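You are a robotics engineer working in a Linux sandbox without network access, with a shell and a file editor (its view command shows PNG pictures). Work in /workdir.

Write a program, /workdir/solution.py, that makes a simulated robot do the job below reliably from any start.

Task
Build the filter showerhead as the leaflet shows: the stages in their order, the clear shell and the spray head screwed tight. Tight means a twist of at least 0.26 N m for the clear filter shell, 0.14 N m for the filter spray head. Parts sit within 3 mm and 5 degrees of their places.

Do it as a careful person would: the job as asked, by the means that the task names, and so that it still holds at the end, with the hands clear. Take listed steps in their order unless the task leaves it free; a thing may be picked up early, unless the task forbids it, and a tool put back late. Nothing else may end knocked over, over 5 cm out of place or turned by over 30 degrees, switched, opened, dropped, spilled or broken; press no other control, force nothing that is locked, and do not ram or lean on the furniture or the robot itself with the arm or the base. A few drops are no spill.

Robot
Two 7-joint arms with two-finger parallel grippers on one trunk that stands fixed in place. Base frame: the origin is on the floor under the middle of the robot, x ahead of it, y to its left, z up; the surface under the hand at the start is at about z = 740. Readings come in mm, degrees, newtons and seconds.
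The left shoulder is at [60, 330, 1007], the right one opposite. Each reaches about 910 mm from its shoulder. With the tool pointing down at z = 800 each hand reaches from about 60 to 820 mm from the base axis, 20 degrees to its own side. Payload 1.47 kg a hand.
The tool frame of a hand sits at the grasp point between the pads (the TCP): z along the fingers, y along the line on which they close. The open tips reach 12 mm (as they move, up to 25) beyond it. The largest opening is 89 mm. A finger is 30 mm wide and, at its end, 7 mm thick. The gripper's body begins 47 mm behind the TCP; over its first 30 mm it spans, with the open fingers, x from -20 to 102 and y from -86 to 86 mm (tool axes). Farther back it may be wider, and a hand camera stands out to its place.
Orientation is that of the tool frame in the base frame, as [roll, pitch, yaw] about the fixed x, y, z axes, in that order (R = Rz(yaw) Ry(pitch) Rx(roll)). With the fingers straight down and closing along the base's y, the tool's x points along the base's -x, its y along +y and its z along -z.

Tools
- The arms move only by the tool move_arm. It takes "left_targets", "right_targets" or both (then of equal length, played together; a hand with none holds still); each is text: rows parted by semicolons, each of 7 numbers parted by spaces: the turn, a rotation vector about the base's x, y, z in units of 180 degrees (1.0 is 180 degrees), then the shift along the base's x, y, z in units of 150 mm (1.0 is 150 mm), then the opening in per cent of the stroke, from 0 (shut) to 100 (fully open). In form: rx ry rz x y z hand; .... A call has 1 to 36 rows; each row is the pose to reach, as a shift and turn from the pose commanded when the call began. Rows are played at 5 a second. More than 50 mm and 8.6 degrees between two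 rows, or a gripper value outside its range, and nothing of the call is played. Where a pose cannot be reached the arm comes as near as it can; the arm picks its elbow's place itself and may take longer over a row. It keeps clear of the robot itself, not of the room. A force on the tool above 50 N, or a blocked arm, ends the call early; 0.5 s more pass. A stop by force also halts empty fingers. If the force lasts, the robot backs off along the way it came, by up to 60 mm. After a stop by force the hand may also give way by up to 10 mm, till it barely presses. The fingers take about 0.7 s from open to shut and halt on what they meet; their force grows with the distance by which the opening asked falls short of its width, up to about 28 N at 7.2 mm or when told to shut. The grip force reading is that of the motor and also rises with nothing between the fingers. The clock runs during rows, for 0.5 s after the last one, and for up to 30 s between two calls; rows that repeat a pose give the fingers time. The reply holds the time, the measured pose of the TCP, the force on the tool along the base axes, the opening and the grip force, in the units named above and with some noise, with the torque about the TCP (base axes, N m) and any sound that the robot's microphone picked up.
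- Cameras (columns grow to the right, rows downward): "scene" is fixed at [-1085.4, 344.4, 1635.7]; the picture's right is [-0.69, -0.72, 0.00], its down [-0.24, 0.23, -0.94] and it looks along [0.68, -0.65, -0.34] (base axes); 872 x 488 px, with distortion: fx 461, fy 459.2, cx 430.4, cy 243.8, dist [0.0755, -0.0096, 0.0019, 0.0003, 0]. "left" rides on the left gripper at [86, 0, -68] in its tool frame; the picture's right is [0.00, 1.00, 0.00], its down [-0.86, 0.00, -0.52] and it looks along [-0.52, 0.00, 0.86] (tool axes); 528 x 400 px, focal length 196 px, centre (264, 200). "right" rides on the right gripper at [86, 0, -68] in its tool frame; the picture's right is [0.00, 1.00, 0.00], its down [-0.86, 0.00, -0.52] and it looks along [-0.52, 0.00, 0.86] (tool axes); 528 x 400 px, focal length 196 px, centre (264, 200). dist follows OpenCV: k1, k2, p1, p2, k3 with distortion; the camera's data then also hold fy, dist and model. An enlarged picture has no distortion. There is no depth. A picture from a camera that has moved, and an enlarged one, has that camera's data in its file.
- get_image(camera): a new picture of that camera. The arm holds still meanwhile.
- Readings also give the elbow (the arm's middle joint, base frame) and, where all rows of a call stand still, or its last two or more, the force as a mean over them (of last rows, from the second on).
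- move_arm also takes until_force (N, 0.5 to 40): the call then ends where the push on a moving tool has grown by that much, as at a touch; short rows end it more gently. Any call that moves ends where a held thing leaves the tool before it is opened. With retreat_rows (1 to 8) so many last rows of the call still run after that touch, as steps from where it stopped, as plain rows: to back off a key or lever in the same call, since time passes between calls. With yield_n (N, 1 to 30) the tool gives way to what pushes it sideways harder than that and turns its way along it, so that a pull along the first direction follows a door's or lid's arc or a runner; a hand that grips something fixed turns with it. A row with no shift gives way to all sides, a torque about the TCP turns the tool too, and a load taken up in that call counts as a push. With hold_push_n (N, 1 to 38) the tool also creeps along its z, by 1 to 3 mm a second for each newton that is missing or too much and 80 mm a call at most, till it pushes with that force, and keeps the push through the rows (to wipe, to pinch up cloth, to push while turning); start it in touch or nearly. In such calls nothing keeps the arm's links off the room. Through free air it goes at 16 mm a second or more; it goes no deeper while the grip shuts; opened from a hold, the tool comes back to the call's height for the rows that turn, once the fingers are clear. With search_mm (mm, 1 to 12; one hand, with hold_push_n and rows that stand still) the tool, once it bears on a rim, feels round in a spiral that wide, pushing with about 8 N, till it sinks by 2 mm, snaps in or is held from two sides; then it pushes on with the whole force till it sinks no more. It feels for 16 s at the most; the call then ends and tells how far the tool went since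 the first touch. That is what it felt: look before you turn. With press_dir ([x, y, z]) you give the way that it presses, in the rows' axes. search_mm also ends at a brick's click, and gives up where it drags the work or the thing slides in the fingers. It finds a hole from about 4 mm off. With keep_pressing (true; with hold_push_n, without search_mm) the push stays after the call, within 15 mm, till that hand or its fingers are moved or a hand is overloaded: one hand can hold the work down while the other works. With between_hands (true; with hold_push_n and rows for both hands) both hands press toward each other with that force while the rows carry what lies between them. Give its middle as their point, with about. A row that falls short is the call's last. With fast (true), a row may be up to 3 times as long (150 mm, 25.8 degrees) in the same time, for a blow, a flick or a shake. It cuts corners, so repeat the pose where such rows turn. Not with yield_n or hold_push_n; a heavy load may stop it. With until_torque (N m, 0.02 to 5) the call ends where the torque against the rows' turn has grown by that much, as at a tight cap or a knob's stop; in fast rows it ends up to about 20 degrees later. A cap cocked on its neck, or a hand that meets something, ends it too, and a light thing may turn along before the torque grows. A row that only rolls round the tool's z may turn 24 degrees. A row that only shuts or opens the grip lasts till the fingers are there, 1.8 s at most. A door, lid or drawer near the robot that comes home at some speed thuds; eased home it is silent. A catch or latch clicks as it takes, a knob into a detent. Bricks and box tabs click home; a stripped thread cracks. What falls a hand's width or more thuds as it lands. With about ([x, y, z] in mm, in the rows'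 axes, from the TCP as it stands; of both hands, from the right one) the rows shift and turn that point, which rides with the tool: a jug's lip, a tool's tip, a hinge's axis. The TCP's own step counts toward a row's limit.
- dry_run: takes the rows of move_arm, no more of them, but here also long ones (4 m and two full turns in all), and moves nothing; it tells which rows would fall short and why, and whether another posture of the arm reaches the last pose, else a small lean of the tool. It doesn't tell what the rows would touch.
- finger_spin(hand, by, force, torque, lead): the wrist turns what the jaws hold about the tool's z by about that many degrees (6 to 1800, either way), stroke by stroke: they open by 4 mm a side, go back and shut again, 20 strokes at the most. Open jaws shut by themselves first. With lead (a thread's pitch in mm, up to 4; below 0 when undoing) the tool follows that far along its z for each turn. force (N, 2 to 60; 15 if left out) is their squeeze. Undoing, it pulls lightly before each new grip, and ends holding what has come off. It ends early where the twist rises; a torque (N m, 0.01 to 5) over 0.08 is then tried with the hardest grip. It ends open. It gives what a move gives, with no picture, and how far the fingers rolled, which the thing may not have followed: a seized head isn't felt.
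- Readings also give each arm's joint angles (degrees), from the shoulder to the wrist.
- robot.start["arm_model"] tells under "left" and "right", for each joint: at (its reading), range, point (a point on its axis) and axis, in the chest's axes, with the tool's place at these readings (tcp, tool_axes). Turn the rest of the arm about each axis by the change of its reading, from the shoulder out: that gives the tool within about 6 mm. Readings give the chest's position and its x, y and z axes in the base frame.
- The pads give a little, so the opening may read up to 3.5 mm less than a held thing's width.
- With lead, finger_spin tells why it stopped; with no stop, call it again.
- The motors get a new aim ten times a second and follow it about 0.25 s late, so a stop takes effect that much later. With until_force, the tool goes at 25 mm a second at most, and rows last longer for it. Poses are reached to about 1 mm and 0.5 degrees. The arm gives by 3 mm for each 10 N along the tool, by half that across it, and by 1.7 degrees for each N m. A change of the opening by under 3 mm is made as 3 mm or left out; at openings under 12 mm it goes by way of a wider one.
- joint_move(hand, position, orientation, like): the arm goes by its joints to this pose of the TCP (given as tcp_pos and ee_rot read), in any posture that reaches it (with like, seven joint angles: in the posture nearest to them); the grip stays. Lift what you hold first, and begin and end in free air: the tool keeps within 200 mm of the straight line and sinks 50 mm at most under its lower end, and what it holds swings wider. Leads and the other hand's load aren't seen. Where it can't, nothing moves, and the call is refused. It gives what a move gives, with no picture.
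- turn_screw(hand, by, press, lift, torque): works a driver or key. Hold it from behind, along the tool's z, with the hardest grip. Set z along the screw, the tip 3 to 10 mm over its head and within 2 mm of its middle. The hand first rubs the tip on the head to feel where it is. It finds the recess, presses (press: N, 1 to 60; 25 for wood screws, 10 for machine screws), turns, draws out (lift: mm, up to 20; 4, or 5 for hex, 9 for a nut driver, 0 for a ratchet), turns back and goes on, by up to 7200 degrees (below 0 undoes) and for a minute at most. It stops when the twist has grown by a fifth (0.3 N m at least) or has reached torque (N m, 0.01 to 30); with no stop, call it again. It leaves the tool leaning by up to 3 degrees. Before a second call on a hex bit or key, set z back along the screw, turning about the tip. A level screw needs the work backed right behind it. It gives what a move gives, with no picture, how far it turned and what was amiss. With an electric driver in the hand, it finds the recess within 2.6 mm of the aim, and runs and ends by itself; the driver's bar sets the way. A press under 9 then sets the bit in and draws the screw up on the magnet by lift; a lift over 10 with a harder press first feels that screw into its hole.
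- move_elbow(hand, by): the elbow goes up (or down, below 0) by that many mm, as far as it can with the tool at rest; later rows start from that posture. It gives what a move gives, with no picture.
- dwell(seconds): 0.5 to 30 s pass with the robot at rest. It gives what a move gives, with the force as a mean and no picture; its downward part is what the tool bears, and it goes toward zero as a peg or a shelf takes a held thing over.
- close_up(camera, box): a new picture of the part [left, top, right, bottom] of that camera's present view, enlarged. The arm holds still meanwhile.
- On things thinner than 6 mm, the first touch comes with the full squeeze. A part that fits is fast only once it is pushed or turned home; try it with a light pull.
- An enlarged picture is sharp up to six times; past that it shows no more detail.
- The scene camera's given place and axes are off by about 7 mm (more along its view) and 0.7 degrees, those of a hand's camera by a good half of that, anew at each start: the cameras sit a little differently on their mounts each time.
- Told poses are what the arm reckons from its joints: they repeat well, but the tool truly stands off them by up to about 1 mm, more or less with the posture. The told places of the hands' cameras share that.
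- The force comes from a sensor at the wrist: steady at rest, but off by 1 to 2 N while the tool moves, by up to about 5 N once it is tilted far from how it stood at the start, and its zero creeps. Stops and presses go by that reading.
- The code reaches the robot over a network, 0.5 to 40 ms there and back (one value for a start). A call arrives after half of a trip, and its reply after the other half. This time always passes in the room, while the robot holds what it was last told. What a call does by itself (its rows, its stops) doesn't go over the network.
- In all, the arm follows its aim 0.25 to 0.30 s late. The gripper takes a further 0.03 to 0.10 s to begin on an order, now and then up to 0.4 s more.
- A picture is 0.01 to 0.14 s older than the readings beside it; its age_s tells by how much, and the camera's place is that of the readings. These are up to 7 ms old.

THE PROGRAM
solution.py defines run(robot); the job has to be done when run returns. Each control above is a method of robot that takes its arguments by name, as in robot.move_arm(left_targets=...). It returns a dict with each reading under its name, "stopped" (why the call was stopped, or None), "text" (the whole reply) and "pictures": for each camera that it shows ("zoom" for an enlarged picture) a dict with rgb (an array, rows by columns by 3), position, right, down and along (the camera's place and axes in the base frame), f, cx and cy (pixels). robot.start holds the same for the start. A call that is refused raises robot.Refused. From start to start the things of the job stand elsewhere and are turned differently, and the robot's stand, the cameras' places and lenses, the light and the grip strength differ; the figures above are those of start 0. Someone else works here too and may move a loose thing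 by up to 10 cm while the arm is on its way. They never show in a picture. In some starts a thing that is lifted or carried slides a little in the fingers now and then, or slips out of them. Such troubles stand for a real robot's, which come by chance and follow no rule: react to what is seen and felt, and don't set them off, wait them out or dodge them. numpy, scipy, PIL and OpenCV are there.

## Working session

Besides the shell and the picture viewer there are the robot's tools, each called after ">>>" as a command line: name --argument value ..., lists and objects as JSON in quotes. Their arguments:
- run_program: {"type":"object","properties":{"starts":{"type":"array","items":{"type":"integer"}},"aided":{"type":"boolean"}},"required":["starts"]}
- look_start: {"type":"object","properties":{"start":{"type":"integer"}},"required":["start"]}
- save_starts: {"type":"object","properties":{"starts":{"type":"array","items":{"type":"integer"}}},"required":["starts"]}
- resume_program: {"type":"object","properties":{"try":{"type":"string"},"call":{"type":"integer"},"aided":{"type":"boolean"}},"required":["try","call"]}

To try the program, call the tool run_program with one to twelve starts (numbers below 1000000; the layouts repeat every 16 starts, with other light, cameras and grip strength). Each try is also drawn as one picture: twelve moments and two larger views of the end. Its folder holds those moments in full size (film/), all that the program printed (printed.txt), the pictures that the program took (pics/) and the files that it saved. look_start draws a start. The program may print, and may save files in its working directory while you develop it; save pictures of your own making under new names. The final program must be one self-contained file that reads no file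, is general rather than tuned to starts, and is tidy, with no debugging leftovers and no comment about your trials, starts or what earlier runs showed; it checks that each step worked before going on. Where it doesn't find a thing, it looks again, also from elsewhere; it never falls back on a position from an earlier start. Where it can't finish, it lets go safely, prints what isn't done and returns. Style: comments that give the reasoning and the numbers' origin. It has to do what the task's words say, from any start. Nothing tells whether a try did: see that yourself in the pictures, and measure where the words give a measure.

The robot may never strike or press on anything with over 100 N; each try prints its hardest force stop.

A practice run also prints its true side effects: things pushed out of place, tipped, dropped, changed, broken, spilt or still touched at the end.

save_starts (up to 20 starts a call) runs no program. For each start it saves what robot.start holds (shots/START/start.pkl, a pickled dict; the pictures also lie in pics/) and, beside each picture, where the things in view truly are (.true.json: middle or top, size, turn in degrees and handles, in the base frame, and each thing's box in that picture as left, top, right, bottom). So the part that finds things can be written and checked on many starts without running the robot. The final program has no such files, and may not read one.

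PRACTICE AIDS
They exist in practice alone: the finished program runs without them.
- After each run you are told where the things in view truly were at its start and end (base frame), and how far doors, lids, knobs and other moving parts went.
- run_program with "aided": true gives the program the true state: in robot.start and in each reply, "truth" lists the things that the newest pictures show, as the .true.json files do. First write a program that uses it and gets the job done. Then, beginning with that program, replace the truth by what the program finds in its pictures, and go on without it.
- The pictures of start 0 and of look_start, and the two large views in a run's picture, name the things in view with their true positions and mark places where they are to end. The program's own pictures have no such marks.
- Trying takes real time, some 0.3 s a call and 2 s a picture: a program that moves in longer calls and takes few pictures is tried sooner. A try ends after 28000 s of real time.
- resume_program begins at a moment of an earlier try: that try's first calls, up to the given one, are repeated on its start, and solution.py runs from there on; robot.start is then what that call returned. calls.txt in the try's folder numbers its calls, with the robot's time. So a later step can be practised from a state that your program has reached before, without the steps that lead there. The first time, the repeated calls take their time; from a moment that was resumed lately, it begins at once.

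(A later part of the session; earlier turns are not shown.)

```bash
cd /workdir; cat dev/src/10_head.py dev/src/30_arm.py
```

```text
"""Builds the filter showerhead: the base into the board's socket, then seal, screen, the four stages
in the leaflet's order and the second screen onto it, the shell screwed on, the restrictor into the
shell's neck and the spray head screwed on.

Seeing: each hand camera is first calibrated on the socket. A part is spotted by its colour from high
over the table, and placed to about half a millimetre by fitting its outline to a close picture.
Planning: grips and paths are chosen against a height map of the table and a model of the arm.
Doing: the next step always follows from what was last seen and felt, so a part that has slipped
or been moved is simply found and taken again.

Lengths are in mm, angles in degrees, forces in N and twists in N m.
"""
import collections
import copy
import functools
import itertools

import cv2
import numpy as np
from scipy.ndimage import gaussian_filter1d
from scipy.optimize import least_squares
from scipy.spatial.transform import Rotation

AHEAD, LEFT, UP = np.eye(3)


class Failure(Exception):
    """A step can't be completed."""


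# ------------------------------------------------------------------ geometry

def norm(v):
    return np.linalg.norm(v, axis=-1)


def unit(v):
    return v / np.maximum(norm(v), 1e-12)[..., None]


def level(degrees):
    """The level unit vector at this angle from the base's x."""
    t = np.radians(degrees)
    return np.stack([np.cos(t), np.sin(t), 0 * t], -1)


def bearing(v):
    return np.degrees(np.arctan2(v[1], v[0]))


def wrap(angle, period=360.0):
    return (angle + period / 2) % period - period / 2


def turn(vector):
    """The matrix of a rotation vector in degrees."""
    return Rotation.from_rotvec(vector, degrees=True).as_matrix()


def turn_of(matrix):
    return Rotation.from_matrix(matrix).as_rotvec(degrees=True)


def angle(a, b):
    return np.degrees(np.arctan2(norm(np.cross(a, b)), a @ b))


def slant(hand):
    """How far the fingers are from pointing straight down."""
    return angle(hand.axes[:, 2], -UP)


def swing(a, b):
    """The smallest rotation, as a vector, that takes direction a to a nearby direction b."""
    return unit(np.cross(a, b)) * angle(a, b)


def basis(axis, across=None):
    """Axes with z along axis and y toward across; if that is left out, y is level."""
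    if across is None:
        across = LEFT if abs(axis[2]) > 0.995 else np.cross(UP, axis)
    x = unit(np.cross(across, axis))
    return np.array([x, np.cross(axis, x), axis]).T


def tool(heading, lean=0.0):
    """The tool's axes with the fingers down and the camera looking along heading.
    A positive lean swings the fingers forward, which lowers the camera."""
    return turn(UP * heading) @ turn([0, -lean, 0]) @ np.diag([-1.0, 1.0, -1.0])


def attitudes(tilt, step):
    """The axes that have this tilt from upright, at most step degrees apart."""
    count = int(np.ceil(360 * np.sin(np.radians(tilt)) / step - 0.01)) or 1
    return [turn(level(way) * tilt) @ UP for way in np.arange(count) * 360 / count]


def grid(span, step, u=AHEAD, v=LEFT):
    """Shifts up to span along the directions u and v."""
    k = np.arange(-int(span / step), int(span / step) + 1) * step
    return (k[:, None, None] * u + k[None, :, None] * v).reshape(-1, 3)


def cube(span, step):
    """Shifts up to span in all three directions."""
    return np.concatenate([grid(span, step) + lift for lift in np.unique(grid(span, step, UP, 0 * UP), axis=0)])


def joined(rows):
    """Joins the arrays that stand in the same column of these rows."""
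    return [np.concatenate(column) for column in zip(*rows)]


class Pose:
    """Where a round part is: the middle of its lower end, and its axis."""

    def __init__(self, foot, axis=UP, quality=0.0):
        self.foot, self.axis, self.quality = np.array(foot, float), unit(np.array(axis, float)), quality

    def at(self, height):
        return self.foot + self.axis * height

    def shifted(self, by):
        return Pose(self.foot + by, self.axis, self.quality)

    def turned(self, rotation, about):
        return Pose(about + turn(rotation) @ (self.foot - about), turn(rotation) @ self.axis, self.quality)

    def reversed(self, height):
        """End for end, for a part of this height."""
        return Pose(self.at(height), -self.axis, self.quality)

    def __repr__(self):  #DEV
        return f"{np.round(self.foot, 1)} ax{np.round(self.axis, 3)} q{self.quality:.2f}"  #DEV


class Frame:
    """A place and axes: those of a hand's tool, of the board or of the leaflet."""

    def __init__(self, origin, axes):
        self.origin, self.axes = np.array(origin, float), axes

    def shifted(self, by):
        return Frame(self.origin + by, self.axes)

    def turned(self, rotation, about):
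        return Frame(about + turn(rotation) @ (self.origin - about), turn(rotation) @ self.axes)

    def world(self, thing):
        """Points or a pose, from this frame to the base frame."""
        if isinstance(thing, Pose):
            return Pose(self.world(thing.foot), self.axes @ thing.axis, thing.quality)
        return self.origin + thing @ self.axes.T

    def local(self, thing):
        """Points or a pose, from the base frame to this one."""
        return Frame(-self.origin @ self.axes, self.axes.T).world(thing)


# ----------------------------------------------------------------- the robot

STROKE = 88.8  # what the opening reads when the fingers are wide open
# A hand's camera in its tool frame; the axes are right, down and along.
CAMERA = Frame([86.5, 0.5, -67.0], np.array([[0, 1, 0], [-0.8565, 0, -0.5162], [-0.5162, 0, 0.8565]]).T)
FRONT_BOXES = 7  # so many of hand_boxes lie in front of the camera
SHOULDER, REST = (60, 330), (330, 430)  # of the left arm; a resting hand stands in front of its shoulder


def tip(opening):
    """How far the fingertips reach beyond the TCP: they swing on links of 55 mm,
    from 12 mm when open to 25 mm at most."""
    return np.sqrt(55 ** 2 - (opening / 2 - 8.9) ** 2) - 30


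def hand_boxes(opening):
    """The hand as boxes (lowest and highest corner) in the tool frame: from the robot's
    description, and farther back as measured in pictures."""
    y, z = opening / 2, tip(opening)
    finger = [((-16, y, z - 42), (16, y + 7, z)),  # pad
              ((-8, y + 7, z - 42), (8, y + 13, z - 8)),  # its backing
              ((-15, y + 2, z - 66), (15, y + 24, z - 42))]  # knuckle
    finger += [((a[0], -b[1], a[2]), (b[0], -a[1], b[2])) for a, b in finger]
    return np.array(finger + [((-21, -54, -80), (21, 54, -47)),  # palm
                              ((-8, -y - 44, -95), (8, y + 44, -47)),  # outer links
                              ((-61, -59, -150), (41, 59, -76)),  # body
                              ((67, -25, -108), (108, 25, -56)),  # camera
                              ((30, -12, -138), (93, 12, -88)),  # its strut
                              ((-55, -55, -210), (55, 55, -150)),  # flange
                              ((-75, -75, -340), (75, 75, -210))], float)  # wrist


@functools.lru_cache(maxsize=None)
def hand_cloud(opening):
    """Points on the hand's surface in the tool frame: 3 mm apart on the fingers, 7 mm elsewhere."""
    faces = []
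    for low, high in hand_boxes(opening):
        ticks = [np.linspace(a, b, int((b - a) / (3 if high[2] > 0 else 7)) + 2) for a, b in zip(low, high)]
        points = np.stack(np.meshgrid(*ticks), -1).reshape(-1, 3)
        faces.append(points[((points == low) | (points == high)).any(1)])
    return np.concatenate(faces)


def behind_hand(hand, opening, eye, points):
    """Which points the hand hides from its own camera at eye."""
    eye, rays = hand.local(eye), (points - eye) @ hand.axes + 1e-9
    hidden = np.zeros(points.shape[:-1], bool)
    for box in hand_boxes(opening)[:FRONT_BOXES]:
        low, high = (box[0] - eye) / rays, (box[1] - eye) / rays
        enter, leave = np.minimum(low, high).max(-1), np.maximum(low, high).min(-1)
        hidden |= (enter < leave) & (enter < 1) & (leave > 0)
    return hidden


def viewpoint(point, axes, distance, right=0.0, down=0.0):
    """The hand with these axes whose camera sees the point at this distance,
    so many degrees right of and under the picture's middle."""
    ray = unit(np.r_[np.tan(np.radians([right, down])), 1])
    return Frame(point - axes @ CAMERA.world(ray * distance), axes)


class Arm:
    """One arm with its gripper and camera."""

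    def __init__(self, robot, side):
        self.robot, self.side, self.sign = robot, side, 1 if side == "left" else -1
        self.model = {name: np.array(value) for name, value in robot.start["arm_model"][side].items()}
        self.chest = np.array(robot.start["chest position"])
        self.lens = robot.start["pictures"][side]
        self.mount_error = np.zeros(6)
        self.offset = np.zeros(3)  # of this arm's told places from the frame that both arms share
        self.gap = STROKE  # the opening asked for
        self.part = self.hold = None  # what the hand holds, and its pose in the tool frame
        self.askew = False  # whether it has been seen not to have that pose
        self.brown = None  # the board's tint in this arm's camera
        self.missed = []  # poses that it didn't reach in the present step
        self.read(robot.start)

    def read(self, reply):
        position, orientation, self.force, self.torque, self.joints = (
            np.array(reply[f"{self.side}_{name}"], float)
            for name in ("tcp_pos", "ee_rot", "wrist_force", "wrist_torque", "joint angles"))
        self.hand = Frame(position - self.offset, Rotation.from_euler("xyz", orientation, degrees=True).as_matrix())
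        self.opening = float(reply[self.side + "_opening"])
        self.stopped = reply.get("stopped")
        trace(self, reply)  #DEV

    # -- kinematics

    def forward(self, joints):
        """The hand at these joint angles, and each joint's point and axis."""
        rotation, shift, points, axes = np.eye(3), self.chest, [], []
        turns = turn(self.model["axis"] * (joints - self.model["at"])[:, None])
        for point, axis, own in zip(self.model["point"], self.model["axis"], turns):
            points.append(rotation @ point + shift)
            axes.append(rotation @ axis)
            rotation, shift = rotation @ own, points[-1] - rotation @ own @ point
        hand = Frame(rotation @ self.model["tcp"] + shift, rotation @ self.model["tool_axes"].T)
        return hand, np.array(points), np.array(axes)

    def winding(self, hand):
        """The hand's heading, counted toward the arm's own side from -30 to 330 degrees:
        that is the last joint's range, so a hand must never turn through -30."""
        return (self.sign * (bearing(hand.axes[:, 1]) - 90) + 30) % 360 - 30

    def posture(self, hand):
        """Joint angles with the elbow up that put the hand there; None where it is out of reach."""
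        azimuth = -self.sign * bearing(hand.world(-UP * 250) - self.chest - self.model["point"][0])
        joints = np.array([azimuth, 0, 0, 115, 0, 65, azimuth - 180 + self.winding(hand)])
        freedom = np.array([1, 1, 0.3, 1, 1, 1, 1])
        for _ in range(20):
            now, points, pivots = self.forward(joints)
            error = np.r_[(hand.origin - now.origin) / 5, turn_of(hand.axes @ now.axes.T)]  # 5 mm count as a degree
            if norm(error) < 0.2:
                return joints
            slopes = np.r_[np.radians(np.cross(pivots, now.origin - points)).T / 5, pivots.T] * freedom
            change = freedom * (slopes.T @ np.linalg.solve(slopes @ slopes.T + 0.002 * np.eye(6), error))
            joints = joints + change * min(1, 25 / abs(change).max())
        return None

    def allows(self, hand):
        """Whether the pose is within the last joint's range, keeps the wrist away from
        the other, resting arm, and isn't like one that the arm has just failed to reach."""
        mirrored = hand.world(-UP * 210)[:2] * [1, -self.sign]
        return (-15 <= self.winding(hand) <= 305 and norm(mirrored - SHOULDER) > 270 and norm(mirrored - REST) > 220
                and all(norm(turn_of(hand.axes @ other.axes.T)) > 10 or norm(hand.origin - other.origin) > 200
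                        for other in self.missed))

    def strain(self, *hands):
        """By how many degrees these poses bring the arm too near to a joint's end, a straight elbow
        or a straight wrist (where it flips over); infinite from 18 on."""
        worst = 0.0
        for hand in hands:
            joints = self.posture(hand) if self.allows(hand) else None
            if joints is None:
                return np.inf
            spare = np.minimum(joints - self.model["range"][:, 0], self.model["range"][:, 1] - joints)
            wrist = joints[5] * np.sin(np.radians(max(abs(joints[4]), 90)))  # its least bend as the hand comes upright
            worst = max(worst, *([28, 28, 28, 24, 28, 28, 33] - spare), 48 - joints[3], 30 - wrist)
            if worst > 18:
                return np.inf
        return worst

    def way(self, start, goal, step=40.0):
        """Poses along the straight way, the hand turning the way that its wrist allows.
        A slanting hand comes upright for the turn, or the wrist might pass through straight."""
        twist = self.sign * (self.winding(goal) - self.winding(start))
        if min(slant(start), slant(goal)) > 20 and abs(twist) > 20:
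            middle = Frame((start.origin + goal.origin) / 2, tool(self.sign * self.winding(start) + twist / 2))
            return self.way(start, middle, step) + self.way(middle, goal, step)
        tip_over, by = turn_of(turn(-UP * twist) @ goal.axes @ start.axes.T), goal.origin - start.origin
        count = int(np.ceil(max(norm(by) / step, norm(UP * twist + tip_over) / 7, 1)))
        return [Frame(start.origin + by * s, turn(UP * twist * s) @ turn(tip_over * s) @ start.axes)
                for s in np.arange(1, count + 1) / count]

    def cloud(self):
        """Points on the hand, at its present opening and the one asked for, and wherever the held part may be."""
        own = hand_cloud(round(self.opening))
        if not self.part:
            return np.r_[own, hand_cloud(round(self.gap))]
        held = np.vstack([self.part.shape.cloud(self.hold) - self.hold.axis * by for by in {0, self.part.slide}])
        return np.r_[own, unit(cube(5, 1)) * norm(held).max() if self.askew else held]

    # -- motion

    def call(self, control, **arguments):
        try:
            self.read(control(**arguments))
        except self.robot.Refused as refusal:
            raise Failure(f"the robot refused a move ({refusal})") from refusal

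    def row_to(self, goal):
        """The turn and the shift that take the hand to the goal."""
        return turn_of(goal.axes @ self.hand.axes.T), goal.origin - self.hand.origin

    def play(self, rows, **options):
        """rows: (turn, shift) from the commanded pose. Tells whether the options ended the call."""
        opening = np.clip(self.gap / STROKE * 100, 0, 100)
        text = "; ".join(" ".join(f"{v:.5f}" for v in (*np.divide(rotation, 180), *np.divide(shift, 150), opening))
                         for rotation, shift in rows)
        self.call(self.robot.move_arm, **{self.side + "_targets": text}, **options)
        if self.stopped and np.any(rows) and not options:
            raise Failure("the arm was stopped on its way: " + self.stopped)
        return bool(self.stopped)

    def shift(self, by, step=40.0, rest=0, **options):
        """A straight move from the commanded pose, step mm a row, then rest rows standing still."""
        count = int(np.clip(np.ceil(norm(by) / step), 1, 36 - rest))
        shares = [(k + 1) / count for k in range(count)] + [1] * rest
        return self.play([(0 * UP, by * share) for share in shares], **options)

    def roll(self, by, step, lead=0.0, **options):
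        """Turns an upright hand clockwise, step degrees a row, sinking by lead mm a turn."""
        turns = np.linspace(0, by, int(abs(by) / step) + 2)[1:]
        return self.play([(-UP * t, -UP * lead * t / 360) for t in turns], fast=True, **options)

    def follow(self, way):
        """Through free air along these poses. Tells whether the hand got to the last."""
        for first in range(0, len(way), 20):  # 20 rows stay under the half turn that a rotation vector can tell
            leg = way[first:first + 20]
            self.play([self.row_to(hand) for hand in leg + leg[-1:]])
            twist, off = self.row_to(leg[-1])
            if norm(off) > 6 or norm(twist) > 1.5:  # several times the arm's stated 1 mm and 0.5 degrees
                return False
        return bool(way)

    def settle(self, goal, within=0.4):
        """Moves exactly. A joint sticks till it is about 0.1 degrees off its aim, which leaves the
        tool up to a millimetre off; so the aim is nudged about until the reading is right."""
        if norm(self.row_to(goal)).max() > 3:
            self.follow(self.way(self.hand, goal, 20))
        for attempt in range(6):
            twist, off = self.row_to(goal)
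            if max(norm(off), norm(twist)) > 8:
                raise Failure("the arm doesn't reach its aim")
            twist = twist * (norm(twist) > 0.4)
            if norm(off * [1, 1, 0.4]) < within + 0.04 * attempt and not twist.any():
                break
            nudge = off * (0.5 if norm(off) < 1.5 else 1)
            self.play([(twist, nudge + UP * lift) for lift in (3, 1.5, 0, 0)])

    def lower(self, height, force, step=5.0):
        """Straight down to this height of the TCP, or till something bears the hand; after a
        mere graze it goes on. Returns how far short it ended."""
        before = np.inf
        while height + 0.5 < self.hand.origin[2] < before - 1:
            before = self.hand.origin[2]
            if not self.shift(UP * (height - before), step, rest=1, until_force=force):
                break
        short = self.hand.origin[2] - height
        if short > 2 and not self.stopped:  # the arm has given way and still presses
            self.shift(UP * short, until_force=40)
        return short

    def grip(self, gap):
        self.gap = gap
        self.shift(0 * UP, rest=1)

    def swing_to(self, goal):
        """Goes to a pose by the joints, into the elbow-up posture whatever the present one is."""
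        self.call(self.robot.joint_move, hand=self.side, position=(goal.origin + self.offset).tolist(),
                  orientation=Rotation.from_matrix(goal.axes).as_euler("xyz", degrees=True).tolist(),
                  like=self.posture(goal).tolist())

    # -- the camera

    def look(self, point=None, radius=0.0):
        """A picture; given a point, an enlarged one of the ball with this radius round it."""
        if point is None:
            return View(self.robot.get_image(camera=self.side)["pictures"][self.side], self)
        q = CAMERA.local(self.hand.local(point)) - self.mount_error[:3]
        size = np.array(self.lens["rgb"].shape[1::-1])
        middle = np.array([self.lens["cx"], self.lens["cy"]]) + self.lens["f"] * q[:2] / q[2]
        share = np.clip(2 * radius * self.lens["f"] * norm(q) / q[2] ** 2 / size[1], 1 / 6, 1)
        corner = np.clip(middle - size * share / 2, 0, size * (1 - share))
        box = np.round(np.r_[corner, corner + size * share]).astype(int).tolist()
        return View(self.robot.close_up(camera=self.side, box=box)["pictures"]["zoom"], self)

    def look_at(self, shape, pose, spare=14.0):
        return self.look(pose.at(shape.height / 2), max(shape.radius, shape.height / 2) + spare)
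```

```bash
cd /workdir; cat dev/src/55_bench.py
```

```text
# ------------------------------------------------------- moving and looking

HOVER = 70  # mm over a grip at which the fingertips clear every part
# Lookouts over each half of the board: the camera's shift ahead and outward, and the radius in view.
LOOKOUTS = ((0, 250, 250), (-100, 190, 300), (40, 340, 450), (-60, 280, 450))
# Winding, lean, distance and the target's place in the picture; the last ones stand in for those that fail.
CALIBRATION_VIEWS = ((90, -30, 400, 0, 0), (20, 0, 260, 0, 0), (90, 10, 270, 0, -35), (135, -20, 280, 35, 0),
                     (135, -20, 280, -35, 0), (180, -10, 400, 0, -20), (250, 0, 260, 0, 0), (170, -25, 260, 0, 0),
                     (210, 15, 270, 0, -30), (290, 10, 280, 0, -10), (140, -35, 330, 0, 0), (45, -15, 300, 0, 0),
                     (0, 10, 290, 0, -20), (110, -35, 270, 0, 10))


class Bench:
    """Both arms, and what they know of the table. One arm works at a time."""

    def __init__(self, robot):
        self.arms = Arm(robot, "left"), Arm(robot, "right")
        self.table, self.parts = None, []

    # -- moving

    def route(self, arm, goal):
        """Straight up, across and straight down to the goal, as low as leaves 15 mm to spare.
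        Empty where the arm can't reach that high."""
        relief, points, way = Relief(self.table), arm.cloud(), [arm.hand] + arm.way(arm.hand, goal)
        steps = [[start] + arm.way(start, end, 10) for start, end in zip(way, way[1:])]
        needed = [max(max(-relief.headroom(hand.world(points), 15), 15 - relief.headroom(hand.world(points), 2))
                      for hand in step) for step in steps]
        for first, last in sorted(itertools.product(range(0, 200, 10), repeat=2), key=sum):
            lifts = np.linspace(first, last, len(way))
            across = [hand.shifted(UP * lift) for hand, lift in zip(way, lifts)]
            if (np.minimum(lifts[1:], lifts[:-1]) >= needed).all() and arm.strain(*across[:0:-2]) < np.inf:
                # A repeated pose keeps the lagging arm from cutting the corner.
                return (arm.way(arm.hand, across[0], 15) + across[not first:]
                        + (across[-1:] * 2 + arm.way(across[-1], goal, 15) if last else []))
        return []

    def travel(self, arm, goal):
        if arm.joints[5] < 0 or not arm.follow(self.route(arm, goal)):
            # A flipped wrist or a drifted elbow is set right well away from the work, and the way begun from there.
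            rest = self.rest(arm)
            arm.shift(UP * np.clip(rest.origin[2] - arm.hand.origin[2], 0, 200))
            if not arm.follow(arm.way(arm.hand, rest)):
                arm.shift(rest.origin - arm.hand.origin)
            arm.swing_to(rest)
            if not arm.follow(self.route(arm, goal)):
                arm.missed.append(goal)
                raise Failure("the arm doesn't reach its aim")

    def rest(self, arm):
        return Frame([REST[0], arm.sign * REST[1], self.table.board.origin[2] + 320], tool(arm.sign * 60))

    def park(self, arm):
        rest = self.rest(arm)
        if norm(arm.hand.origin - rest.origin) > 20:
            self.travel(arm, rest)
            if abs(arm.posture(rest) - arm.joints).max() > 30:  # rows let the elbow drift
                arm.swing_to(rest)

    def by_turn(self):
        """The arm that is at work, then the other."""
        return sorted(self.arms, key=lambda arm: arm is not self.arm)

    def use(self, arm):
        self.arm = arm
        self.park(self.by_turn()[1])
        return arm

    def vantage(self, points, candidates):
        """Goes to the first of these hands that is free and whose camera has the points in sight.
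        Tells whether there was one."""
        arm, relief = self.arm, Relief(self.table)
        for hand in candidates:
            eye, q = hand.world(CAMERA.origin), CAMERA.local(hand.local(points))
            seen = (abs(q[:, :2]) < 0.9 * q[:, 2:]).all(1) & ~behind_hand(hand, arm.opening, eye, points)
            for part, pose in [*self.table.loose.items()] + ([(arm.part, hand.world(arm.hold))] if arm.part else []):
                seen &= ~part.shape.hides(pose, points, eye)
            if seen.mean() > 0.9 and relief.headroom(hand.world(arm.cloud()), 15) > 0 and arm.strain(hand) < np.inf:
                if self.route(arm, hand):
                    self.travel(arm, hand)
                    return True
        return False

    # -- getting to know the place

    def prepare(self):
        self.find_board()
        table = self.table
        next(self.leaflet_views())  # for now only so that the arms keep clear of it
        sockets, filled = zip(*(self.calibrate(self.use(arm)) for arm in self.arms))
        shared = np.mean(sockets, 0)
        for arm, socket in zip(self.arms, sockets):
            arm.offset, arm.hand = socket - shared, arm.hand.shifted(shared - socket)
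        table.board = table.board.shifted(shared - table.board.world(SOCKET))
        readings = (read_leaflet(view, table.leaflet) for view in self.leaflet_views())
        self.parts = kit(next(order for order in readings if order))
        if any(filled):
            table.built = self.parts[:1]

    def lookout(self, arm, middle, ahead, outward):
        """The camera looks straight down from 440 mm over the board, higher than the leaflet stands."""
        axes = tool(arm.sign * 90, -28)
        eye = np.minimum(middle, [520, np.inf, np.inf]) + [ahead, arm.sign * outward, 440]
        return Frame(eye - axes @ CAMERA.origin, axes)

    def find_board(self):
        """Anywhere on the table (z = 740) that both arms reach."""
        guess = Frame([480, 0, 740 - TABLE_TOP], np.eye(3))
        for ahead, outward, _ in LOOKOUTS:
            for arm in self.arms:
                arm.swing_to(self.lookout(arm, guess.origin, ahead, outward))
            views = [arm.look() for arm in self.arms]
            board = find_frame(views, BORDER, guess, 240, 15, (10,))
            if board:
                self.table = Table(board)
                return
        raise Failure("the work board isn't in sight")

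    def leaflet_views(self):
        """Pictures of the leaflet behind the board, from one place after another.
        Each is aimed at where the last one showed it."""
        table = self.table
        for distance, arm in itertools.product((480, 430, 530), self.by_turn()):
            guess = table.leaflet or table.board.shifted([220, 0, TABLE_TOP])
            middle = guess.world(SHEET_MIDDLE)
            self.use(arm)
            if self.vantage(middle[None], [viewpoint(middle, tool(0, lean), distance, 0, -12) for lean in (33, 45)]):
                view = arm.look(middle, 240 if table.leaflet else 300)
                leaflet = find_frame([view], SHEET, guess, 140, 25, (10, 3.3, 1.1))
                if leaflet:
                    table.leaflet = leaflet
                    yield view
        raise Failure("the leaflet can't be read")

    def calibrate(self, arm):
        """Finds how the camera sits on its mount, from views of the socket (or of the base, should
        that stand in it already) from all sides. Returns where this arm reckons the socket to be,
        and whether the base is in it."""
        guess, yaw = self.table.board.world(SOCKET), bearing(self.table.board.axes[:, 0])
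        seen, filled = [], 0
        for winding, lean, *place in CALIBRATION_VIEWS:
            if len(seen) < 8 and self.vantage(guess[None], [viewpoint(guess, tool(arm.sign * winding, lean), *place)]):
                view = arm.look(guess + UP * 10, 55)
                socket = find_socket(view, guess, yaw, 20)
                if socket is None:
                    poses = [Pose(guess - UP * (SOCKET[2] + z)) for z in (-10, -5, 0, 5, 10)]
                    pose = fit(BASE, [view], search(BASE, view, poses, grid(20, 1))[0], (10, 10, 10), 0.5)
                    log('   base in socket?', pose)  #DEV
                    if pose.quality > 0.6:
                        socket, filled = pose.at(SOCKET[2]), filled + 1
                if socket is not None:
                    seen.append((view, (socket - view.eye) @ view.axes))
        if len(seen) < 5:
            raise Failure("the board's socket isn't in sight")

        def errors(unknowns):
            rows = [unknowns[:3] / 5, unknowns[3:6] / 0.5]  # the mount's stated errors, in mm and degrees
            for view, point in seen:
                view.remount(unknowns[:6])
                error = (unknowns[6:] - view.eye) @ view.axes - point
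                # A view tells the direction to 0.25 mm, the distance about seven times worse.
                rows.append((error - 0.85 * unit(point) * (error @ unit(point))) / 0.25)
            return np.concatenate(rows)

        solution = least_squares(errors, np.r_[np.zeros(6), guess], loss="soft_l1").x
        log('CAL', arm.side, len(seen), solution, norm(errors(solution)[6:].reshape(-1, 3)) / 4)  #DEV
        arm.mount_error = solution[:6]
        return solution[6:], filled > len(seen) / 2

    # -- finding things

    def overlook(self, ahead, outward, radius):
        """Each arm's picture of its half of the table. Notes where the board is by now,
        and forgets the parts that no longer lie where they did."""
        table = self.table
        for arm in self.by_turn():
            self.travel(arm, self.lookout(arm, table.board.origin, ahead, outward))
        views = {arm: arm.look(table.board.world(LEFT * arm.sign * 170), radius) for arm in self.arms}
        board = (find_frame(views.values(), BORDER, table.board, 12, 2, (3, 1))
                 or find_frame(views.values(), BORDER, table.board, 120, 20, (10, 3, 1)) or table.board)
        error = board.world(SOCKET) - table.board.world(SOCKET)  # up to 4 mm from this high; more is a true shift
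        table.board = board.shifted(-error * (norm(error) < 4))
        for arm, view in views.items():
            arm.brown = view.brown = table.brown(view)
        table.loose = {part: pose for part, pose in table.loose.items()
                       if table.under(part) or any(table.still_there(part, view) for view in views.values())}
        return views

    def survey(self, wanted):
        """Looks where the loose parts are by now, from more lookouts while a wanted part is missing."""
        table, tried = self.table, collections.defaultdict(list)
        for lookout in LOOKOUTS:
            views = self.overlook(*lookout)
            # The pale parts are told apart best in this order: the most marked pattern first, cotton last.
            parts = sorted(self.parts, key=lambda part: [HEAD, SCREEN, SHELL, BASE, part.shape].index(part.shape))
            patches = collections.defaultdict(list)
            for toppled, part in itertools.product((False, True), parts):
                known = table.loose[part].quality if part in table.loose else 0
                if part not in (*table.built, self.arm.part) and known < SURE + 0.1:
                    # A single picture is trusted less where a toppled part is concerned, which can lie in many ways.
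                    tilts, needed = (part.tilts[1:], SURE + 0.2) if toppled else (part.tilts[:1], SURE - 0.05)
                    patches[part] += self.identify(part, views, tilts, max(known, needed))
            for part in wanted:
                patches[part].sort(key=lambda rough: -rough.quality)
                points = [rough.at(part.shape.height / 2) for rough in patches[part]]
                points = [point for point in points if all(norm(point - other) > 30 for other in tried[part])]
                if points and part not in table.loose:
                    tried[part].append(points[0])
                    self.look_round(part, points[0])
            if all(part in table.loose for part in wanted):
                return

    def seek(self, part):
        self.survey([part])
        if part not in self.table.loose:
            raise Failure(f"the {part.name} isn't in sight")

    def identify(self, part, views, tilts, best_fit):
        """Takes a close look at the patches that might be the part, and notes the best if it beats best_fit.
        Returns their rough poses."""
        table, best_patch = self.table, 0
        patches = [(rough, arm) for arm in views for tilt in tilts for rough in table.spot(part, views[arm], tilt)]
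        for rough, arm in sorted(patches, key=lambda patch: -patch[0].quality)[:6]:
            if rough.quality < best_patch - 0.15:
                break
            view = arm.look(rough.at(part.shape.height / 2), 70)
            pose = table.examine(part, view, rough)
            pose.quality -= 0.1 * sum(norm(other.foot - pose.foot) < 8 for other in table.refuted[part])
            log('   candidate', part.name, rough, '->', pose, versus(part, pose))  #DEV
            if pose.quality > best_fit and part.looks_right(view, pose):
                table.loose[part], best_patch, best_fit = pose, rough.quality, pose.quality
        return [rough for rough, _ in patches]

    def look_round(self, part, point):
        """Seeks a part that may lean on something near the point, in pictures from three sides."""
        table, views = self.table, []
        arm = self.use(self.arms[int(point[1] < 0)])
        hands = [viewpoint(point, tool(arm.sign * winding, lean), distance)
                 for distance in (320, 400) for lean in (0, -20) for winding in range(0, 300, 20)]
        while len(views) < 3 and self.vantage(point[None], hands):
            views.append(arm.look(point, 45 + max(part.shape.radius, part.shape.height / 2)).among(table.things(part)))
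            hands = [hand for hand in hands if angle(hand.world(CAMERA.origin) - point, views[-1].eye - point) > 36]
        pose = find_freely(part.shape, views, point, 30) if len(views) > 1 else Pose(point)
        log('ROUND', part.name, pose, versus(part, pose))  #DEV
        if pose.quality > SURE and any(part.looks_right(view, pose) for view in views):
            table.loose[part] = pose

    def inspect(self, part):
        """The exact pose of a loose part that the hand is over."""
        arm, table = self.arm, self.table
        view = arm.look_at(part.shape, table.loose[part])
        pose = table.examine(part, view, table.loose[part])
        log('INSPECT', part.name, table.loose[part], '->', pose, versus(part, pose))  #DEV
        if pose.quality < SURE:
            table.refuted[part].append(table.loose.pop(part))
            raise Failure("it isn't where it was")
        table.loose[part] = pose
        return pose, view

    def locate_stack(self, over):
        """Looks exactly where the next part has to go: from as near to this hand as the view is free,
        because the arm's small errors change with its posture."""
        arm, table = self.arm, self.table
        socket, seat = table.board.world(SOCKET), table.seat(self.parts[0])
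        radius, heights = (25, np.linspace(30, table.top() - seat.foot[2], 5)) if table.built else (18, SOCKET[2:])
        points = np.concatenate([seat.at(height) + level(np.arange(0, 360, 30)) * radius for height in heights])
        middle = points.mean(0)
        for winding in (0, 60, -60):
            near = [] if winding else [over.shifted(by) for by in sorted(grid(160, 20), key=norm)]
            places = (0, -25), (0, -34), (35, 0), (-35, 0)  # in the picture, past what the hand holds
            upright = [viewpoint(middle, tool(arm.sign * (arm.winding(over) + winding + by), lean), 280, *place)
                       for by in (0, 40, -40) for lean in (-25, 0) for place in places]
            if not self.vantage(points, near + upright):
                continue
            view = arm.look(middle, 12 + norm(points - middle).max())
            if table.built:
                drift = table.drift(view, {arm.part: arm.hand.world(arm.hold)})
            else:
                found = find_socket(view, socket, bearing(table.board.axes[:, 0]), 6)
                drift = None if found is None else found - socket
                log('LOCATE socket', socket, found)  #DEV
            if drift is not None:
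                table.board = table.board.shifted(drift * [1, 1, 0])
                return
        raise Failure("the work isn't where it was")

    def check_hold(self):
        """Looks how the part sits in the fingers by now."""
        arm, expected = self.arm, self.arm.hand.world(self.arm.hold)
        view = arm.look_at(arm.part.shape, expected, 18)
        pose = find_held(arm.part, view, expected)
        arm.askew = pose.quality < 0.8 * SURE or angle(pose.axis, expected.axis) > 12  # a look errs by 8 at worst
        if arm.askew:
            raise Failure(f"the {arm.part.name} doesn't sit in the fingers as it should")
        arm.hold = arm.hand.local(pose)
        return view

    def seen_on_stack(self, part):
        """How the part sits on what is built, seen from low down where heights show well; None if it isn't there."""
        arm, table, seat = self.arm, self.table, self.table.seat(part)
        highest = table.top() - seat.foot[2] + 2
        middle, rim = seat.at(part.shape.height / 2), level(np.arange(0, 360, 20)) * part.shape.radius
        first, size, views = arm.winding(arm.hand), part.shape.radius + 14 + (highest + part.shape.height) / 3, []
        for winding in first + np.array([0, 180, 90, 270]):
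            if self.vantage(middle + rim, (viewpoint(middle, tool(arm.sign * (winding + by), lean), 240)
                                           for lean in (15, 0) for by in (0, -25, 25))):
                views.append(arm.look(middle + UP * highest / 3, size))
                pose = table.on_stack(part, views)
                if pose or len(views) == 3:
                    return pose
        return None
```

```bash
cd /workdir; cat dev/src/60_job.py; cat dev/src/90_dev.py
```

```text
# ------------------------------------------------------------------- the job

TOUCH = 6  # N: well over the 2 N by which the force reading errs while the tool moves
SEATED = 2  # mm over its seat up to which a part counts as in its place; the task allows 3
PATIENCE = 40  # steps for one part, counting a failed one thrice; it takes three to five when all goes well


class Job(Bench):
    """The steps of the assembly."""

    def __init__(self, robot):
        super().__init__(robot)
        self.flat = None  # where a flat of the held base's foot faces, in the tool frame
        self.source = None  # where the held part can be laid down, in the board's frame

    def build(self):
        self.prepare()
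        table, effort, troubles = self.table, collections.Counter(), 0
        self.survey(self.parts[len(table.built):])
        cramped = [part for part in table.loose if self.cramped(part)]
        while len(table.built) < len(self.parts):
            part = self.parts[len(table.built)]
            effort[part] += 3 if troubles else 1
            if effort[part] > PATIENCE:
                raise Failure(f"the {part.name} can't be put in its place")
            try:
                if troubles == 1 and self.holding() is part and not self.arm.askew:
                    self.survey([])  # the board or a neighbour may have been moved
                elif troubles:
                    self.let_go()
                if effort[part] == 1:
                    for arm in self.arms:
                        arm.missed.clear()
                    # The work grows tall, so what lies too near to it is moved away while the hand can get at it.
                    cramped = [other for other in cramped if other not in table.built and not self.make_room(other)]
                self.advance(part)
                troubles = 0
            except Failure as trouble:
                print(f"Trouble with the {(self.arm.part or part).name}: {trouble}.")
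                troubles += 1

    def advance(self, part):
        """Does the next thing that the part needs. It counts as built only once a look shows it seated."""
        table = self.table
        if self.holding():
            return self.insert(part)
        if part in table.loose:
            return self.fetch(part)
        pose = self.seen_on_stack(part)
        if pose and self.seated(part, pose):
            table.built.append(part)
            print(f"The {part.name} is in its place.")
        elif pose and part.thread:
            height = pose.foot[2] - table.seat(part).foot[2]
            self.take_from_above(part, height)
            self.screw(part, height)
        elif pose and part.shape in (SEAL, SCREEN, STAGE):
            self.press(part, pose)
        else:
            self.look_round(part, (pose or table.seat(part).shifted(UP * 10)).at(part.shape.height / 2))
            self.seek(part)
            del table.built[-1:]  # its fall may have knocked the part before it off, so that one is checked again

    def cramped(self, part):
        """Whether a loose part will be hard to take once the parts before it are built."""
        cost = plan_transfer(self.table.supposing(self.parts[:self.parts.index(part)], {}), self.arms, part).cost
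        log('LATER', part.name, round(cost, 0))  #DEV
        return cost >= (CRAMPED if part.tilts[0] else np.inf)  # a lying part needs room to spare, since it may roll

    def make_room(self, part):
        """Tells whether the part is out of the cramp."""
        self.seek(part)
        return not self.cramped(part) or self.move(part)

    def seated(self, part, pose):
        """A part that has been felt home gets the benefit of the millimetre and degree by which a look may err.
        One that merely drops into place needn't have been felt, if it shows clearly."""
        felt = part in self.table.fast
        return (pose.foot[2] - self.table.seat(part).foot[2] < SEATED + felt and angle(pose.axis, UP) < 4 + felt
                and (felt or pose.quality > SURE + 0.15 and not part.thread and part.shape is not SEAL))

    def fetch(self, part):
        """Takes a loose part for putting it in; or else moves it to where it can be taken so."""
        self.seek(part)
        plan = plan_transfer(self.table, self.arms, part)
        if plan.cost < np.inf:
            self.pick(part, plan)
        elif not self.move(part):
            raise Failure("there is no room to take it")

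    def move(self, part):
        """Lays a loose part down in a better place or attitude. Tells whether there was one."""
        move = plan_move(self.table, self.arms, part, self.parts[:self.parts.index(part)])
        if move:
            log('MOVE', part.name, move[1])  #DEV
            self.pick(part, move[0])
            self.source = self.table.board.local(move[1])
            self.let_go()
        return bool(move)

    def pick(self, part, plan):
        arm, table = self.use(plan.arm), self.table
        log('PLAN', part.name, arm.side, round(plan.cost), 'hold', plan.hold, 'winding', round(arm.winding(plan.hand)), 'gap', plan.gap)  #DEV
        arm.gap = plan.gap
        self.travel(arm, plan.hand.shifted(UP * HOVER))
        pose, view = self.inspect(part)
        hand, relief = aligned(plan.hand, plan.hold, pose), Relief(table, [part] + table.under(part))
        if relief.headroom(hand.world(arm.cloud()), 2) < -1 or arm.strain(hand) == np.inf:
            raise Failure("it doesn't lie as it seemed to")
        if part.shape is BASE:
            self.flat = find_flat(view, pose) @ hand.axes
        arm.settle(hand.shifted(UP * (HOVER - 10)))
        if arm.lower(hand.origin[2], TOUCH) > 2:
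            raise Failure("the hand met something on its way down")
        view = arm.look_at(part.shape, pose).among(table.things(part))
        if view.unhidden(part.shape.cloud(pose)).mean() > 0.7:
            pose = fit(part.shape, [view], pose, (2, 2, 0.3), 0.3)
            log('THERE', pose.foot - table.loose[part].foot, pose, versus(part, pose))  #DEV
            if pose.quality < 0.8 * SURE:
                raise Failure("it is no longer between the fingers")
            if part.shape is RESTRICTOR and wrong_way_round(view, pose):
                table.loose[part] = pose.reversed(part.shape.height)
                raise Failure("it lies the other way round")
        arm.grip(0)
        held = arm.hand.local(pose)
        arm.part, arm.hold = part, held.shifted(LEFT * (plan.hold.foot - held.foot))  # the fingers centre it
        self.source, arm.askew = table.board.local(table.loose.pop(part)), False
        table.fast.discard(part)
        if self.holding():
            arm.shift(UP * 20, step=5)
        if not self.holding():
            raise Failure("the fingers don't hold it")

    def holding(self):
        """The part that the fingers still hold, if any. The opening may read up to 3.5 mm less than its width."""
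        part = self.arm.part
        return part if part and max(part.width - 4.2, part.width / 2) < self.arm.opening < part.width + 2 else None

    def insert(self, part):
        """Carries the held part over the work and lowers it into its place, or onto the start of its thread."""
        arm, table = self.use(self.arm), self.table
        spins = SPINS
        if part.shape is BASE:
            spins = self.misturn(next(hands(arm.hold, table.seat(part)))) + np.arange(0, 360, 60)
        plan = plan_placing(arm, part, arm.hold, table.seat(part), Relief(table, table.built), part.fall, spins)
        if plan.cost == np.inf:
            raise Failure("there is no room to put it in")
        fall = round(plan.hand.world(arm.hold).foot[2] - table.seat(part).foot[2], 1)
        rest, mouth = part.thread.length if part.thread else fall, table.top() - table.seat(part).foot[2]
        log('PLACING', part.name, round(plan.cost), 'winding', round(arm.winding(plan.hand)), 'fall', round(fall, 1))  #DEV
        self.locate_stack(plan.hand.shifted(UP * (mouth + 20 + part.slide - fall)))

        def hand_at(height):
            hand = aligned(plan.hand, arm.hold, table.seat(part).shifted(UP * height))
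            return hand.turned(UP * self.misturn(hand), table.seat(part).foot) if part.shape is BASE else hand

        if part.shape is SEAL:  # it passes the tube with room to spare, but has to meet the boss exactly
            mouth = max(rest, BASE_BOSS.height - part.seat)
        self.travel(arm, hand_at(mouth + 20 + part.slide))
        flat = self.flat
        for attempt in range(12):
            view = self.check_hold()
            if abs(hand_at(fall).origin[2] - plan.hand.origin[2]) > 3.5:
                return  # it has slid by more than the plan has to spare, so the next step plans anew
            if part.shape is BASE:  # it may have spun in the grip, but between the fingers its holes show less well
                self.flat = find_flat(view, arm.hand.world(arm.hold)) @ arm.hand.axes if attempt % 3 else flat
            drift = table.drift(view, {part: arm.hand.world(arm.hold)}) if part.shape is SEAL else None
            if drift is not None:
                table.board = table.board.shifted(drift * [1, 1, 0])
            # From the third attempt on, the aims spread round the first like a sunflower's seeds, up to 1.4 mm.
            aside = level(137.5 * attempt) * 0.45 * np.sqrt(max(attempt - 1, 0))
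            arm.settle(hand_at(mouth + 3).shifted(aside))
            beyond = 0 if fall else 2  # where the hand has room, it feels for the seat
            short = arm.lower(hand_at(rest - beyond).origin[2], TOUCH, step=3) - beyond
            log('LOWERED', part.name, 'short', round(short, 1), versus(part, arm.hand.world(arm.hold)))  #DEV
            if short <= 2.5:
                break
            arm.shift(UP * (hand_at(mouth + 10).origin[2] - arm.hand.origin[2]), step=8)
        else:
            raise Failure("it doesn't go in")
        if not rest:
            table.fast.add(part)
        if part.thread and angle(arm.hold.axis, -UP) < 5:
            self.screw(part, part.thread.length)
        else:
            self.release()

    def misturn(self, hand):
        """By how much the hand has to turn for the flats of the base's foot to face the socket's."""
        return wrap(bearing(self.table.board.axes[:, 0]) + 30 - bearing(hand.axes @ self.flat), 60)

    def release(self):
        """Opens the fingers a little and lifts them off the part."""
        arm = self.arm
        top = arm.hand.world(arm.part.shape.cloud(arm.hold))[:, 2].max()
        arm.grip(arm.part.width + RELEASE)
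        arm.part = None
        arm.shift(UP * (top + 5 - arm.hand.world(arm.cloud())[:, 2].min()), step=8)

    def press(self, part, pose):
        """Walks a part down with the fingertips, from two sides in turn and in small steps, so that it can't cock."""
        table = self.table
        table.board = table.board.shifted((pose.foot - table.seat(part).foot) * [1, 1, 0])
        seat, (_, arm, _, sides, gap) = table.seat(part), plan_pressing(table, self.by_turn(), part, pose)
        log('PRESS', arm.side, [round(arm.winding(hand)) for hand in sides])  #DEV
        left, steps, firm = pose.foot[2] - seat.foot[2], [4.5, 4.5], 0
        relief, points = Relief(table, table.built), hand_cloud(round(gap + RELEASE)) + AHEAD * 2
        needed = max(-relief.headroom(sides[0].turned(UP * spin, seat.foot).world(points), 8) for spin in SPINS)
        over = UP * (6 + max(12, left, needed))  # this high, the hand can swing round the tube
        self.use(arm).gap = gap
        if part.shape is SEAL and left > 11.3:  # it may lie off centre, with one side on the boss's top (14 mm)
            self.centre_seal(sides[1], over)
        else:
            self.travel(arm, sides[0].shifted(over))
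        for push, side in enumerate([0, 1] * 7):
            hand, other, step = sides[side], left, steps[side]
            arm.gap = gap + 0.4 * max(push - 1, 0) * (left > 9)  # if it doesn't budge, a pad may stand on the boss
            by = arm.sign * (arm.winding(hand) - arm.winding(arm.hand))
            arm.follow([arm.hand.turned(UP * t, seat.foot) for t in np.linspace(0, by, int(abs(by) / 7) + 2)[1:]])
            arm.settle(hand.shifted(over))
            aim, force = other - step if other > 4 else -14, min(4 * step, 36)
            left = arm.lower(hand.origin[2] + max(aim, 10.5 - step), force, step=2) + max(aim, 10.5 - step)
            if left < 8.5:  # past the boss's edge (10 mm) the pads close in, so that they can't slide off the seal
                arm.grip(gap - 3.2)
                left = arm.lower(hand.origin[2] + aim, force, step=2) + aim
            steps[side] += 1.5 * (left > max(other - 1.5, SEATED))  # the arm gives by 3 mm for each 10 N more
            log('PUSHED', side, 'aim', round(aim, 1), 'left', round(left, 1), np.round(hand.local(arm.hand.origin), 1), arm.opening)  #DEV
            arm.grip(gap + RELEASE)
            arm.shift(hand.origin + over - arm.hand.origin, step=10)
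            firm = firm + 1 if aim == -14 and left < SEATED else 0
            if firm == 2:
                table.fast.add(part)
                return
        raise Failure("it doesn't go home")

    def centre_seal(self, hand, over):
        """Pushes the seal's low side in with the pads' edges. hand: the one for pressing that side;
        4.4 mm behind it, the pads just meet a centred seal."""
        arm, back = self.arm, hand.axes[:, 0]
        self.travel(arm, hand.shifted(over + back * 14))
        arm.settle(hand.shifted(over + back * 14))
        arm.lower(hand.origin[2] + 5, TOUCH, step=3)
        arm.shift(back * (4.4 - 14), step=1.5, rest=1, until_force=TOUCH)
        arm.shift(back * 4)
        arm.shift(over - UP * 5, step=10)
        arm.settle(hand.shifted(over), 1)

    def take_from_above(self, part, height):
        """Grips a part that stands on its thread, with the tool's z along its axis."""
        table, hold = self.table, part.holds[0]
        table.loose[part] = table.seat(part).shifted(UP * height)
        try:
            plan = cheapest(plan_grips(table, self.arms, part, [hold], 0))
            if plan.cost == np.inf:
                raise Failure("there is no room to turn it")
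            arm = self.use(plan.arm)
            arm.gap = plan.gap
            self.travel(arm, plan.hand.shifted(UP * HOVER))
            pose = fit(part.shape, [arm.look_at(part.shape, table.loose[part])], table.loose[part], (1, 1, 1), 0.3)
            log('ABOVE', pose.foot - table.loose[part].foot, pose, versus(part, pose))  #DEV
        finally:
            del table.loose[part]
        hand = aligned(plan.hand, hold, Pose(pose.at(part.shape.height / 2) - UP * part.shape.height / 2))
        arm.settle(hand.shifted(UP * (HOVER - 10)))
        if arm.lower(hand.origin[2], TOUCH) > 2:
            raise Failure("the hand met something on its way down")
        arm.part, arm.hold = part, hold

    def screw(self, part, height):
        """Turns the part clockwise, stroke by stroke over the wrist's range, and tightens it."""
        arm, thread = self.arm, part.thread
        begin, end = (295, 45) if arm.side == "left" else (-5, 245)  # 55 degrees remain for tightening
        zero, met = arm.torque[2], False
        try:
            while not met:
                if height < -3 or arm.force[2] > 20:
                    raise Failure("its thread doesn't take")
                if arm.gap or arm.sign * (arm.winding(arm.hand) - end) < 8:
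                    arm.grip(part.width + 12)
                    start = Frame(arm.hand.origin, tool(arm.sign * begin))
                    arm.roll(arm.sign * (arm.winding(arm.hand) - begin), 22)
                    arm.settle(start, 0.6)
                    zero = arm.torque[2]
                    arm.grip(0)
                # A stop takes effect late, so the last millimetre of the thread is turned slowly.
                before, free = arm.winding(arm.hand), (height - 1) / thread.lead * 360
                by, step = (min(free, abs(before - end)), 12) if free > 10 else (min(140, abs(before - end)), 4)
                met = arm.roll(by, step, thread.lead, until_torque=thread.tight / 2 + 0.01 * step)
                height -= abs(arm.winding(arm.hand) - before) / 360 * thread.lead
            # Then a degree at a time, reading the twist at rest. The aim lies well over what the task asks,
            # since the reading errs by some 0.03 N m.
            twists = []
            while max(twists, default=0) < 1.8 * thread.tight and len(twists) < 45:
                arm.play([(-UP, 0 * UP)] * 3)
                twists.append(arm.torque[2] - zero)
            log('SCREWED', part.name, 'left', round(height, 2), 'zero', zero, np.array(twists), versus(part, self.table.seat(part)))  #DEV
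        finally:
            self.release()
        if max(twists) < thread.tight + 0.06:
            raise Failure("it doesn't get tight")
        print(f"The {part.name} is tightened with {max(twists):.2f} N m.")
        self.table.fast.add(part)

    def let_go(self):
        """Leaves the hand empty; what it still holds is laid down gently."""
        arm, part = self.arm, self.arm.part
        if self.holding():
            pose, relief = self.table.board.world(self.source), Relief(self.table)
            hand = plan_placing(arm, part, arm.hold, pose, relief, part.drop + 4).hand
            if hand is None:
                raise Failure(f"there is no room to lay the {part.name} down")
            over = np.clip(15 - relief.headroom(hand.world(arm.cloud()), 2), 20, 100)
            self.travel(arm, hand.shifted(UP * (over + 5)))
            arm.settle(hand.shifted(UP * over))
            arm.lower(hand.origin[2], TOUCH, step=3)
            self.release()
            self.table.loose[part] = pose
        elif part:
            arm.grip(part.width + 2 * RELEASE)
            arm.part = None
            arm.shift(UP * HOVER, step=10)


def run(robot):
    job = Job(robot)
    try:
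        job.build()
        print("The showerhead is built.")
    except Failure as trouble:
        undone = [part.name for part in job.parts if part not in job.table.built] or ["all parts"]
        print(f"Stopped: {trouble}. Not in place: {', '.join(undone)}.")
    try:
        job.let_go()
        for arm in job.arms if job.table else ():
            job.park(arm)
    except Failure as trouble:
        print(f"The hands may not be clear: {trouble}.")


import pickle, sys, time, builtins, traceback
np.set_printoptions(suppress=True, precision=2, linewidth=250)
DEV = dict(n=0, truth={}, views=[], file=open('log.txt', 'w'), t=time.time(), keep=True)


def log(*a):
    builtins.print(f"#{DEV['n']}", *a, file=DEV['file'], flush=True)


def print(*a):
    log('PRINT', *a)
    if a[0] == f"The {globals().get('LAST')} is in its place.": raise SystemError
    if 'is in its place' not in a[0]: builtins.print(f"#{DEV['n']}", a[0].replace('Trouble with the ', '').replace('the arm was stopped on its way: stopped in ', '')[:90])


def trace(a, r):
    extra = [l for l in r['text'].split('\n') if not l.startswith(('left_', 'right_', 'chest', 'time_s', 'head pan', 'stops so far', 'truth')) and 'joints allow' not in l]
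    f = sys._getframe(2); names = []
    while f and len(names) < 4 and f.f_code.co_name not in ('run', 'install'):
        if f.f_code.co_name not in ('play', 'call'): names.append(f.f_code.co_name)
        f = f.f_back
    log(f"      {'<'.join(names)} {a.side[0]} t{r['time_s']}/{time.time()-DEV['t']:.0f} p{np.round(a.hand.origin,1)} w{a.winding(a.hand):.0f} tilt{angle(a.hand.axes[:,2],-UP):.0f} F{a.force} T{a.torque} op{a.opening} g{r[a.side+'_gripper_force']} q{a.joints.round().astype(int)}", *[e[:200] for e in extra])


def versus(part, pose):
    n = part.name.split(); n = n[0] if n[-1] == 'stage' else n[-1]
    c = pose.at(part.shape.height / 2)
    ts = [t for k, t in DEV['truth'].items() if k.startswith(n)]
    if not ts: return ''
    t = min(ts, key=lambda t: norm(c - t['centre']))
    return f"ERR{np.round(c - t['centre'], 1)} true tilt {t['tilt']} yaw {t['yaw']}" + ('' if t['n'] == DEV['n'] else f" (of #{t['n']})")


class Spy:
    def __init__(s, robot):
        s._r = robot; s.start = robot.start; s.Refused = robot.Refused; s._note(robot.start)
    def _note(s, r):
        for t in r.get('truth') or []:
            n = t['name'].split()
            n = n[0] if n[-1] == 'stage' else n[-1]
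            if n == 'screen': n += str(sum(u['name'] == t['name'] for u in r['truth'][:r['truth'].index(t)]))
            DEV['truth'][n] = dict(t, n=DEV['n'])
    def __getattr__(s, k):
        def f(**kw):
            DEV['n'] += 1
            r = getattr(s._r, k)(**kw); s._note(r); return r
        return f


def _names(d): return {p.name: (q.foot, q.axis) for p, q in d.items()}
_vi = View.__init__
def _init(s, pic, arm):
    _vi(s, pic, arm); s.n = DEV['n']; job = DEV['job']; t = job.table
    f = sys._getframe(2)
    while f.f_code.co_name.startswith(('look', '<')): f = f.f_back
    part = f.f_locals.get('part') or arm.part
    log('      picture', len(DEV['views']), f.f_code.co_name, arm.side)
    DEV['views'].append(dict(n=s.n, side=arm.side, hand=(s.hand.origin, s.hand.axes, s.opening), mount=arm.mount_error, offset=arm.offset, brown=arm.brown,
        why=f.f_code.co_name, part=part and part.name, hold=arm.part and (arm.hold.foot, arm.hold.axis), truths=dict(DEV['truth']),
        board=t and (t.board.origin, t.board.axes), leaflet=t and t.leaflet and (t.leaflet.origin, t.leaflet.axes), loose=t and _names(t.loose), built=t and len(t.built), fast=t and [p.name for p in t.fast]))
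    if len(DEV['views']) == 1: DEV['views'][0].update(model=arm.robot.start['arm_model'], lens={a.side: {q: a.lens[q] for q in ('f', 'cx', 'cy')} for a in job.arms})
View.__init__ = _init
_ji = Job.__init__
def _jinit(s, robot): DEV['job'] = s; _ji(s, robot)
Job.__init__ = _jinit
_run = run
def run(robot):
    t = time.time()
    try: _run(Spy(robot))
    except SystemError: pass
    except Exception: log('CRASH', traceback.format_exc()); builtins.print('CRASH', traceback.format_exc()[-90:])
    finally:
        pickle.dump(DEV['views'], open('views.pkl', 'wb'))
        builtins.print(DEV['n'], 'calls', len(DEV['views']), 'pictures', round(time.time() - t), 's, cpu', round(time.process_time()))
```

>>> save_starts --starts '[411]'

```text
shots/411: start.pkl, pics/000_scene.true.json, pics/000_right.true.json, pics/000_left.true.json
```

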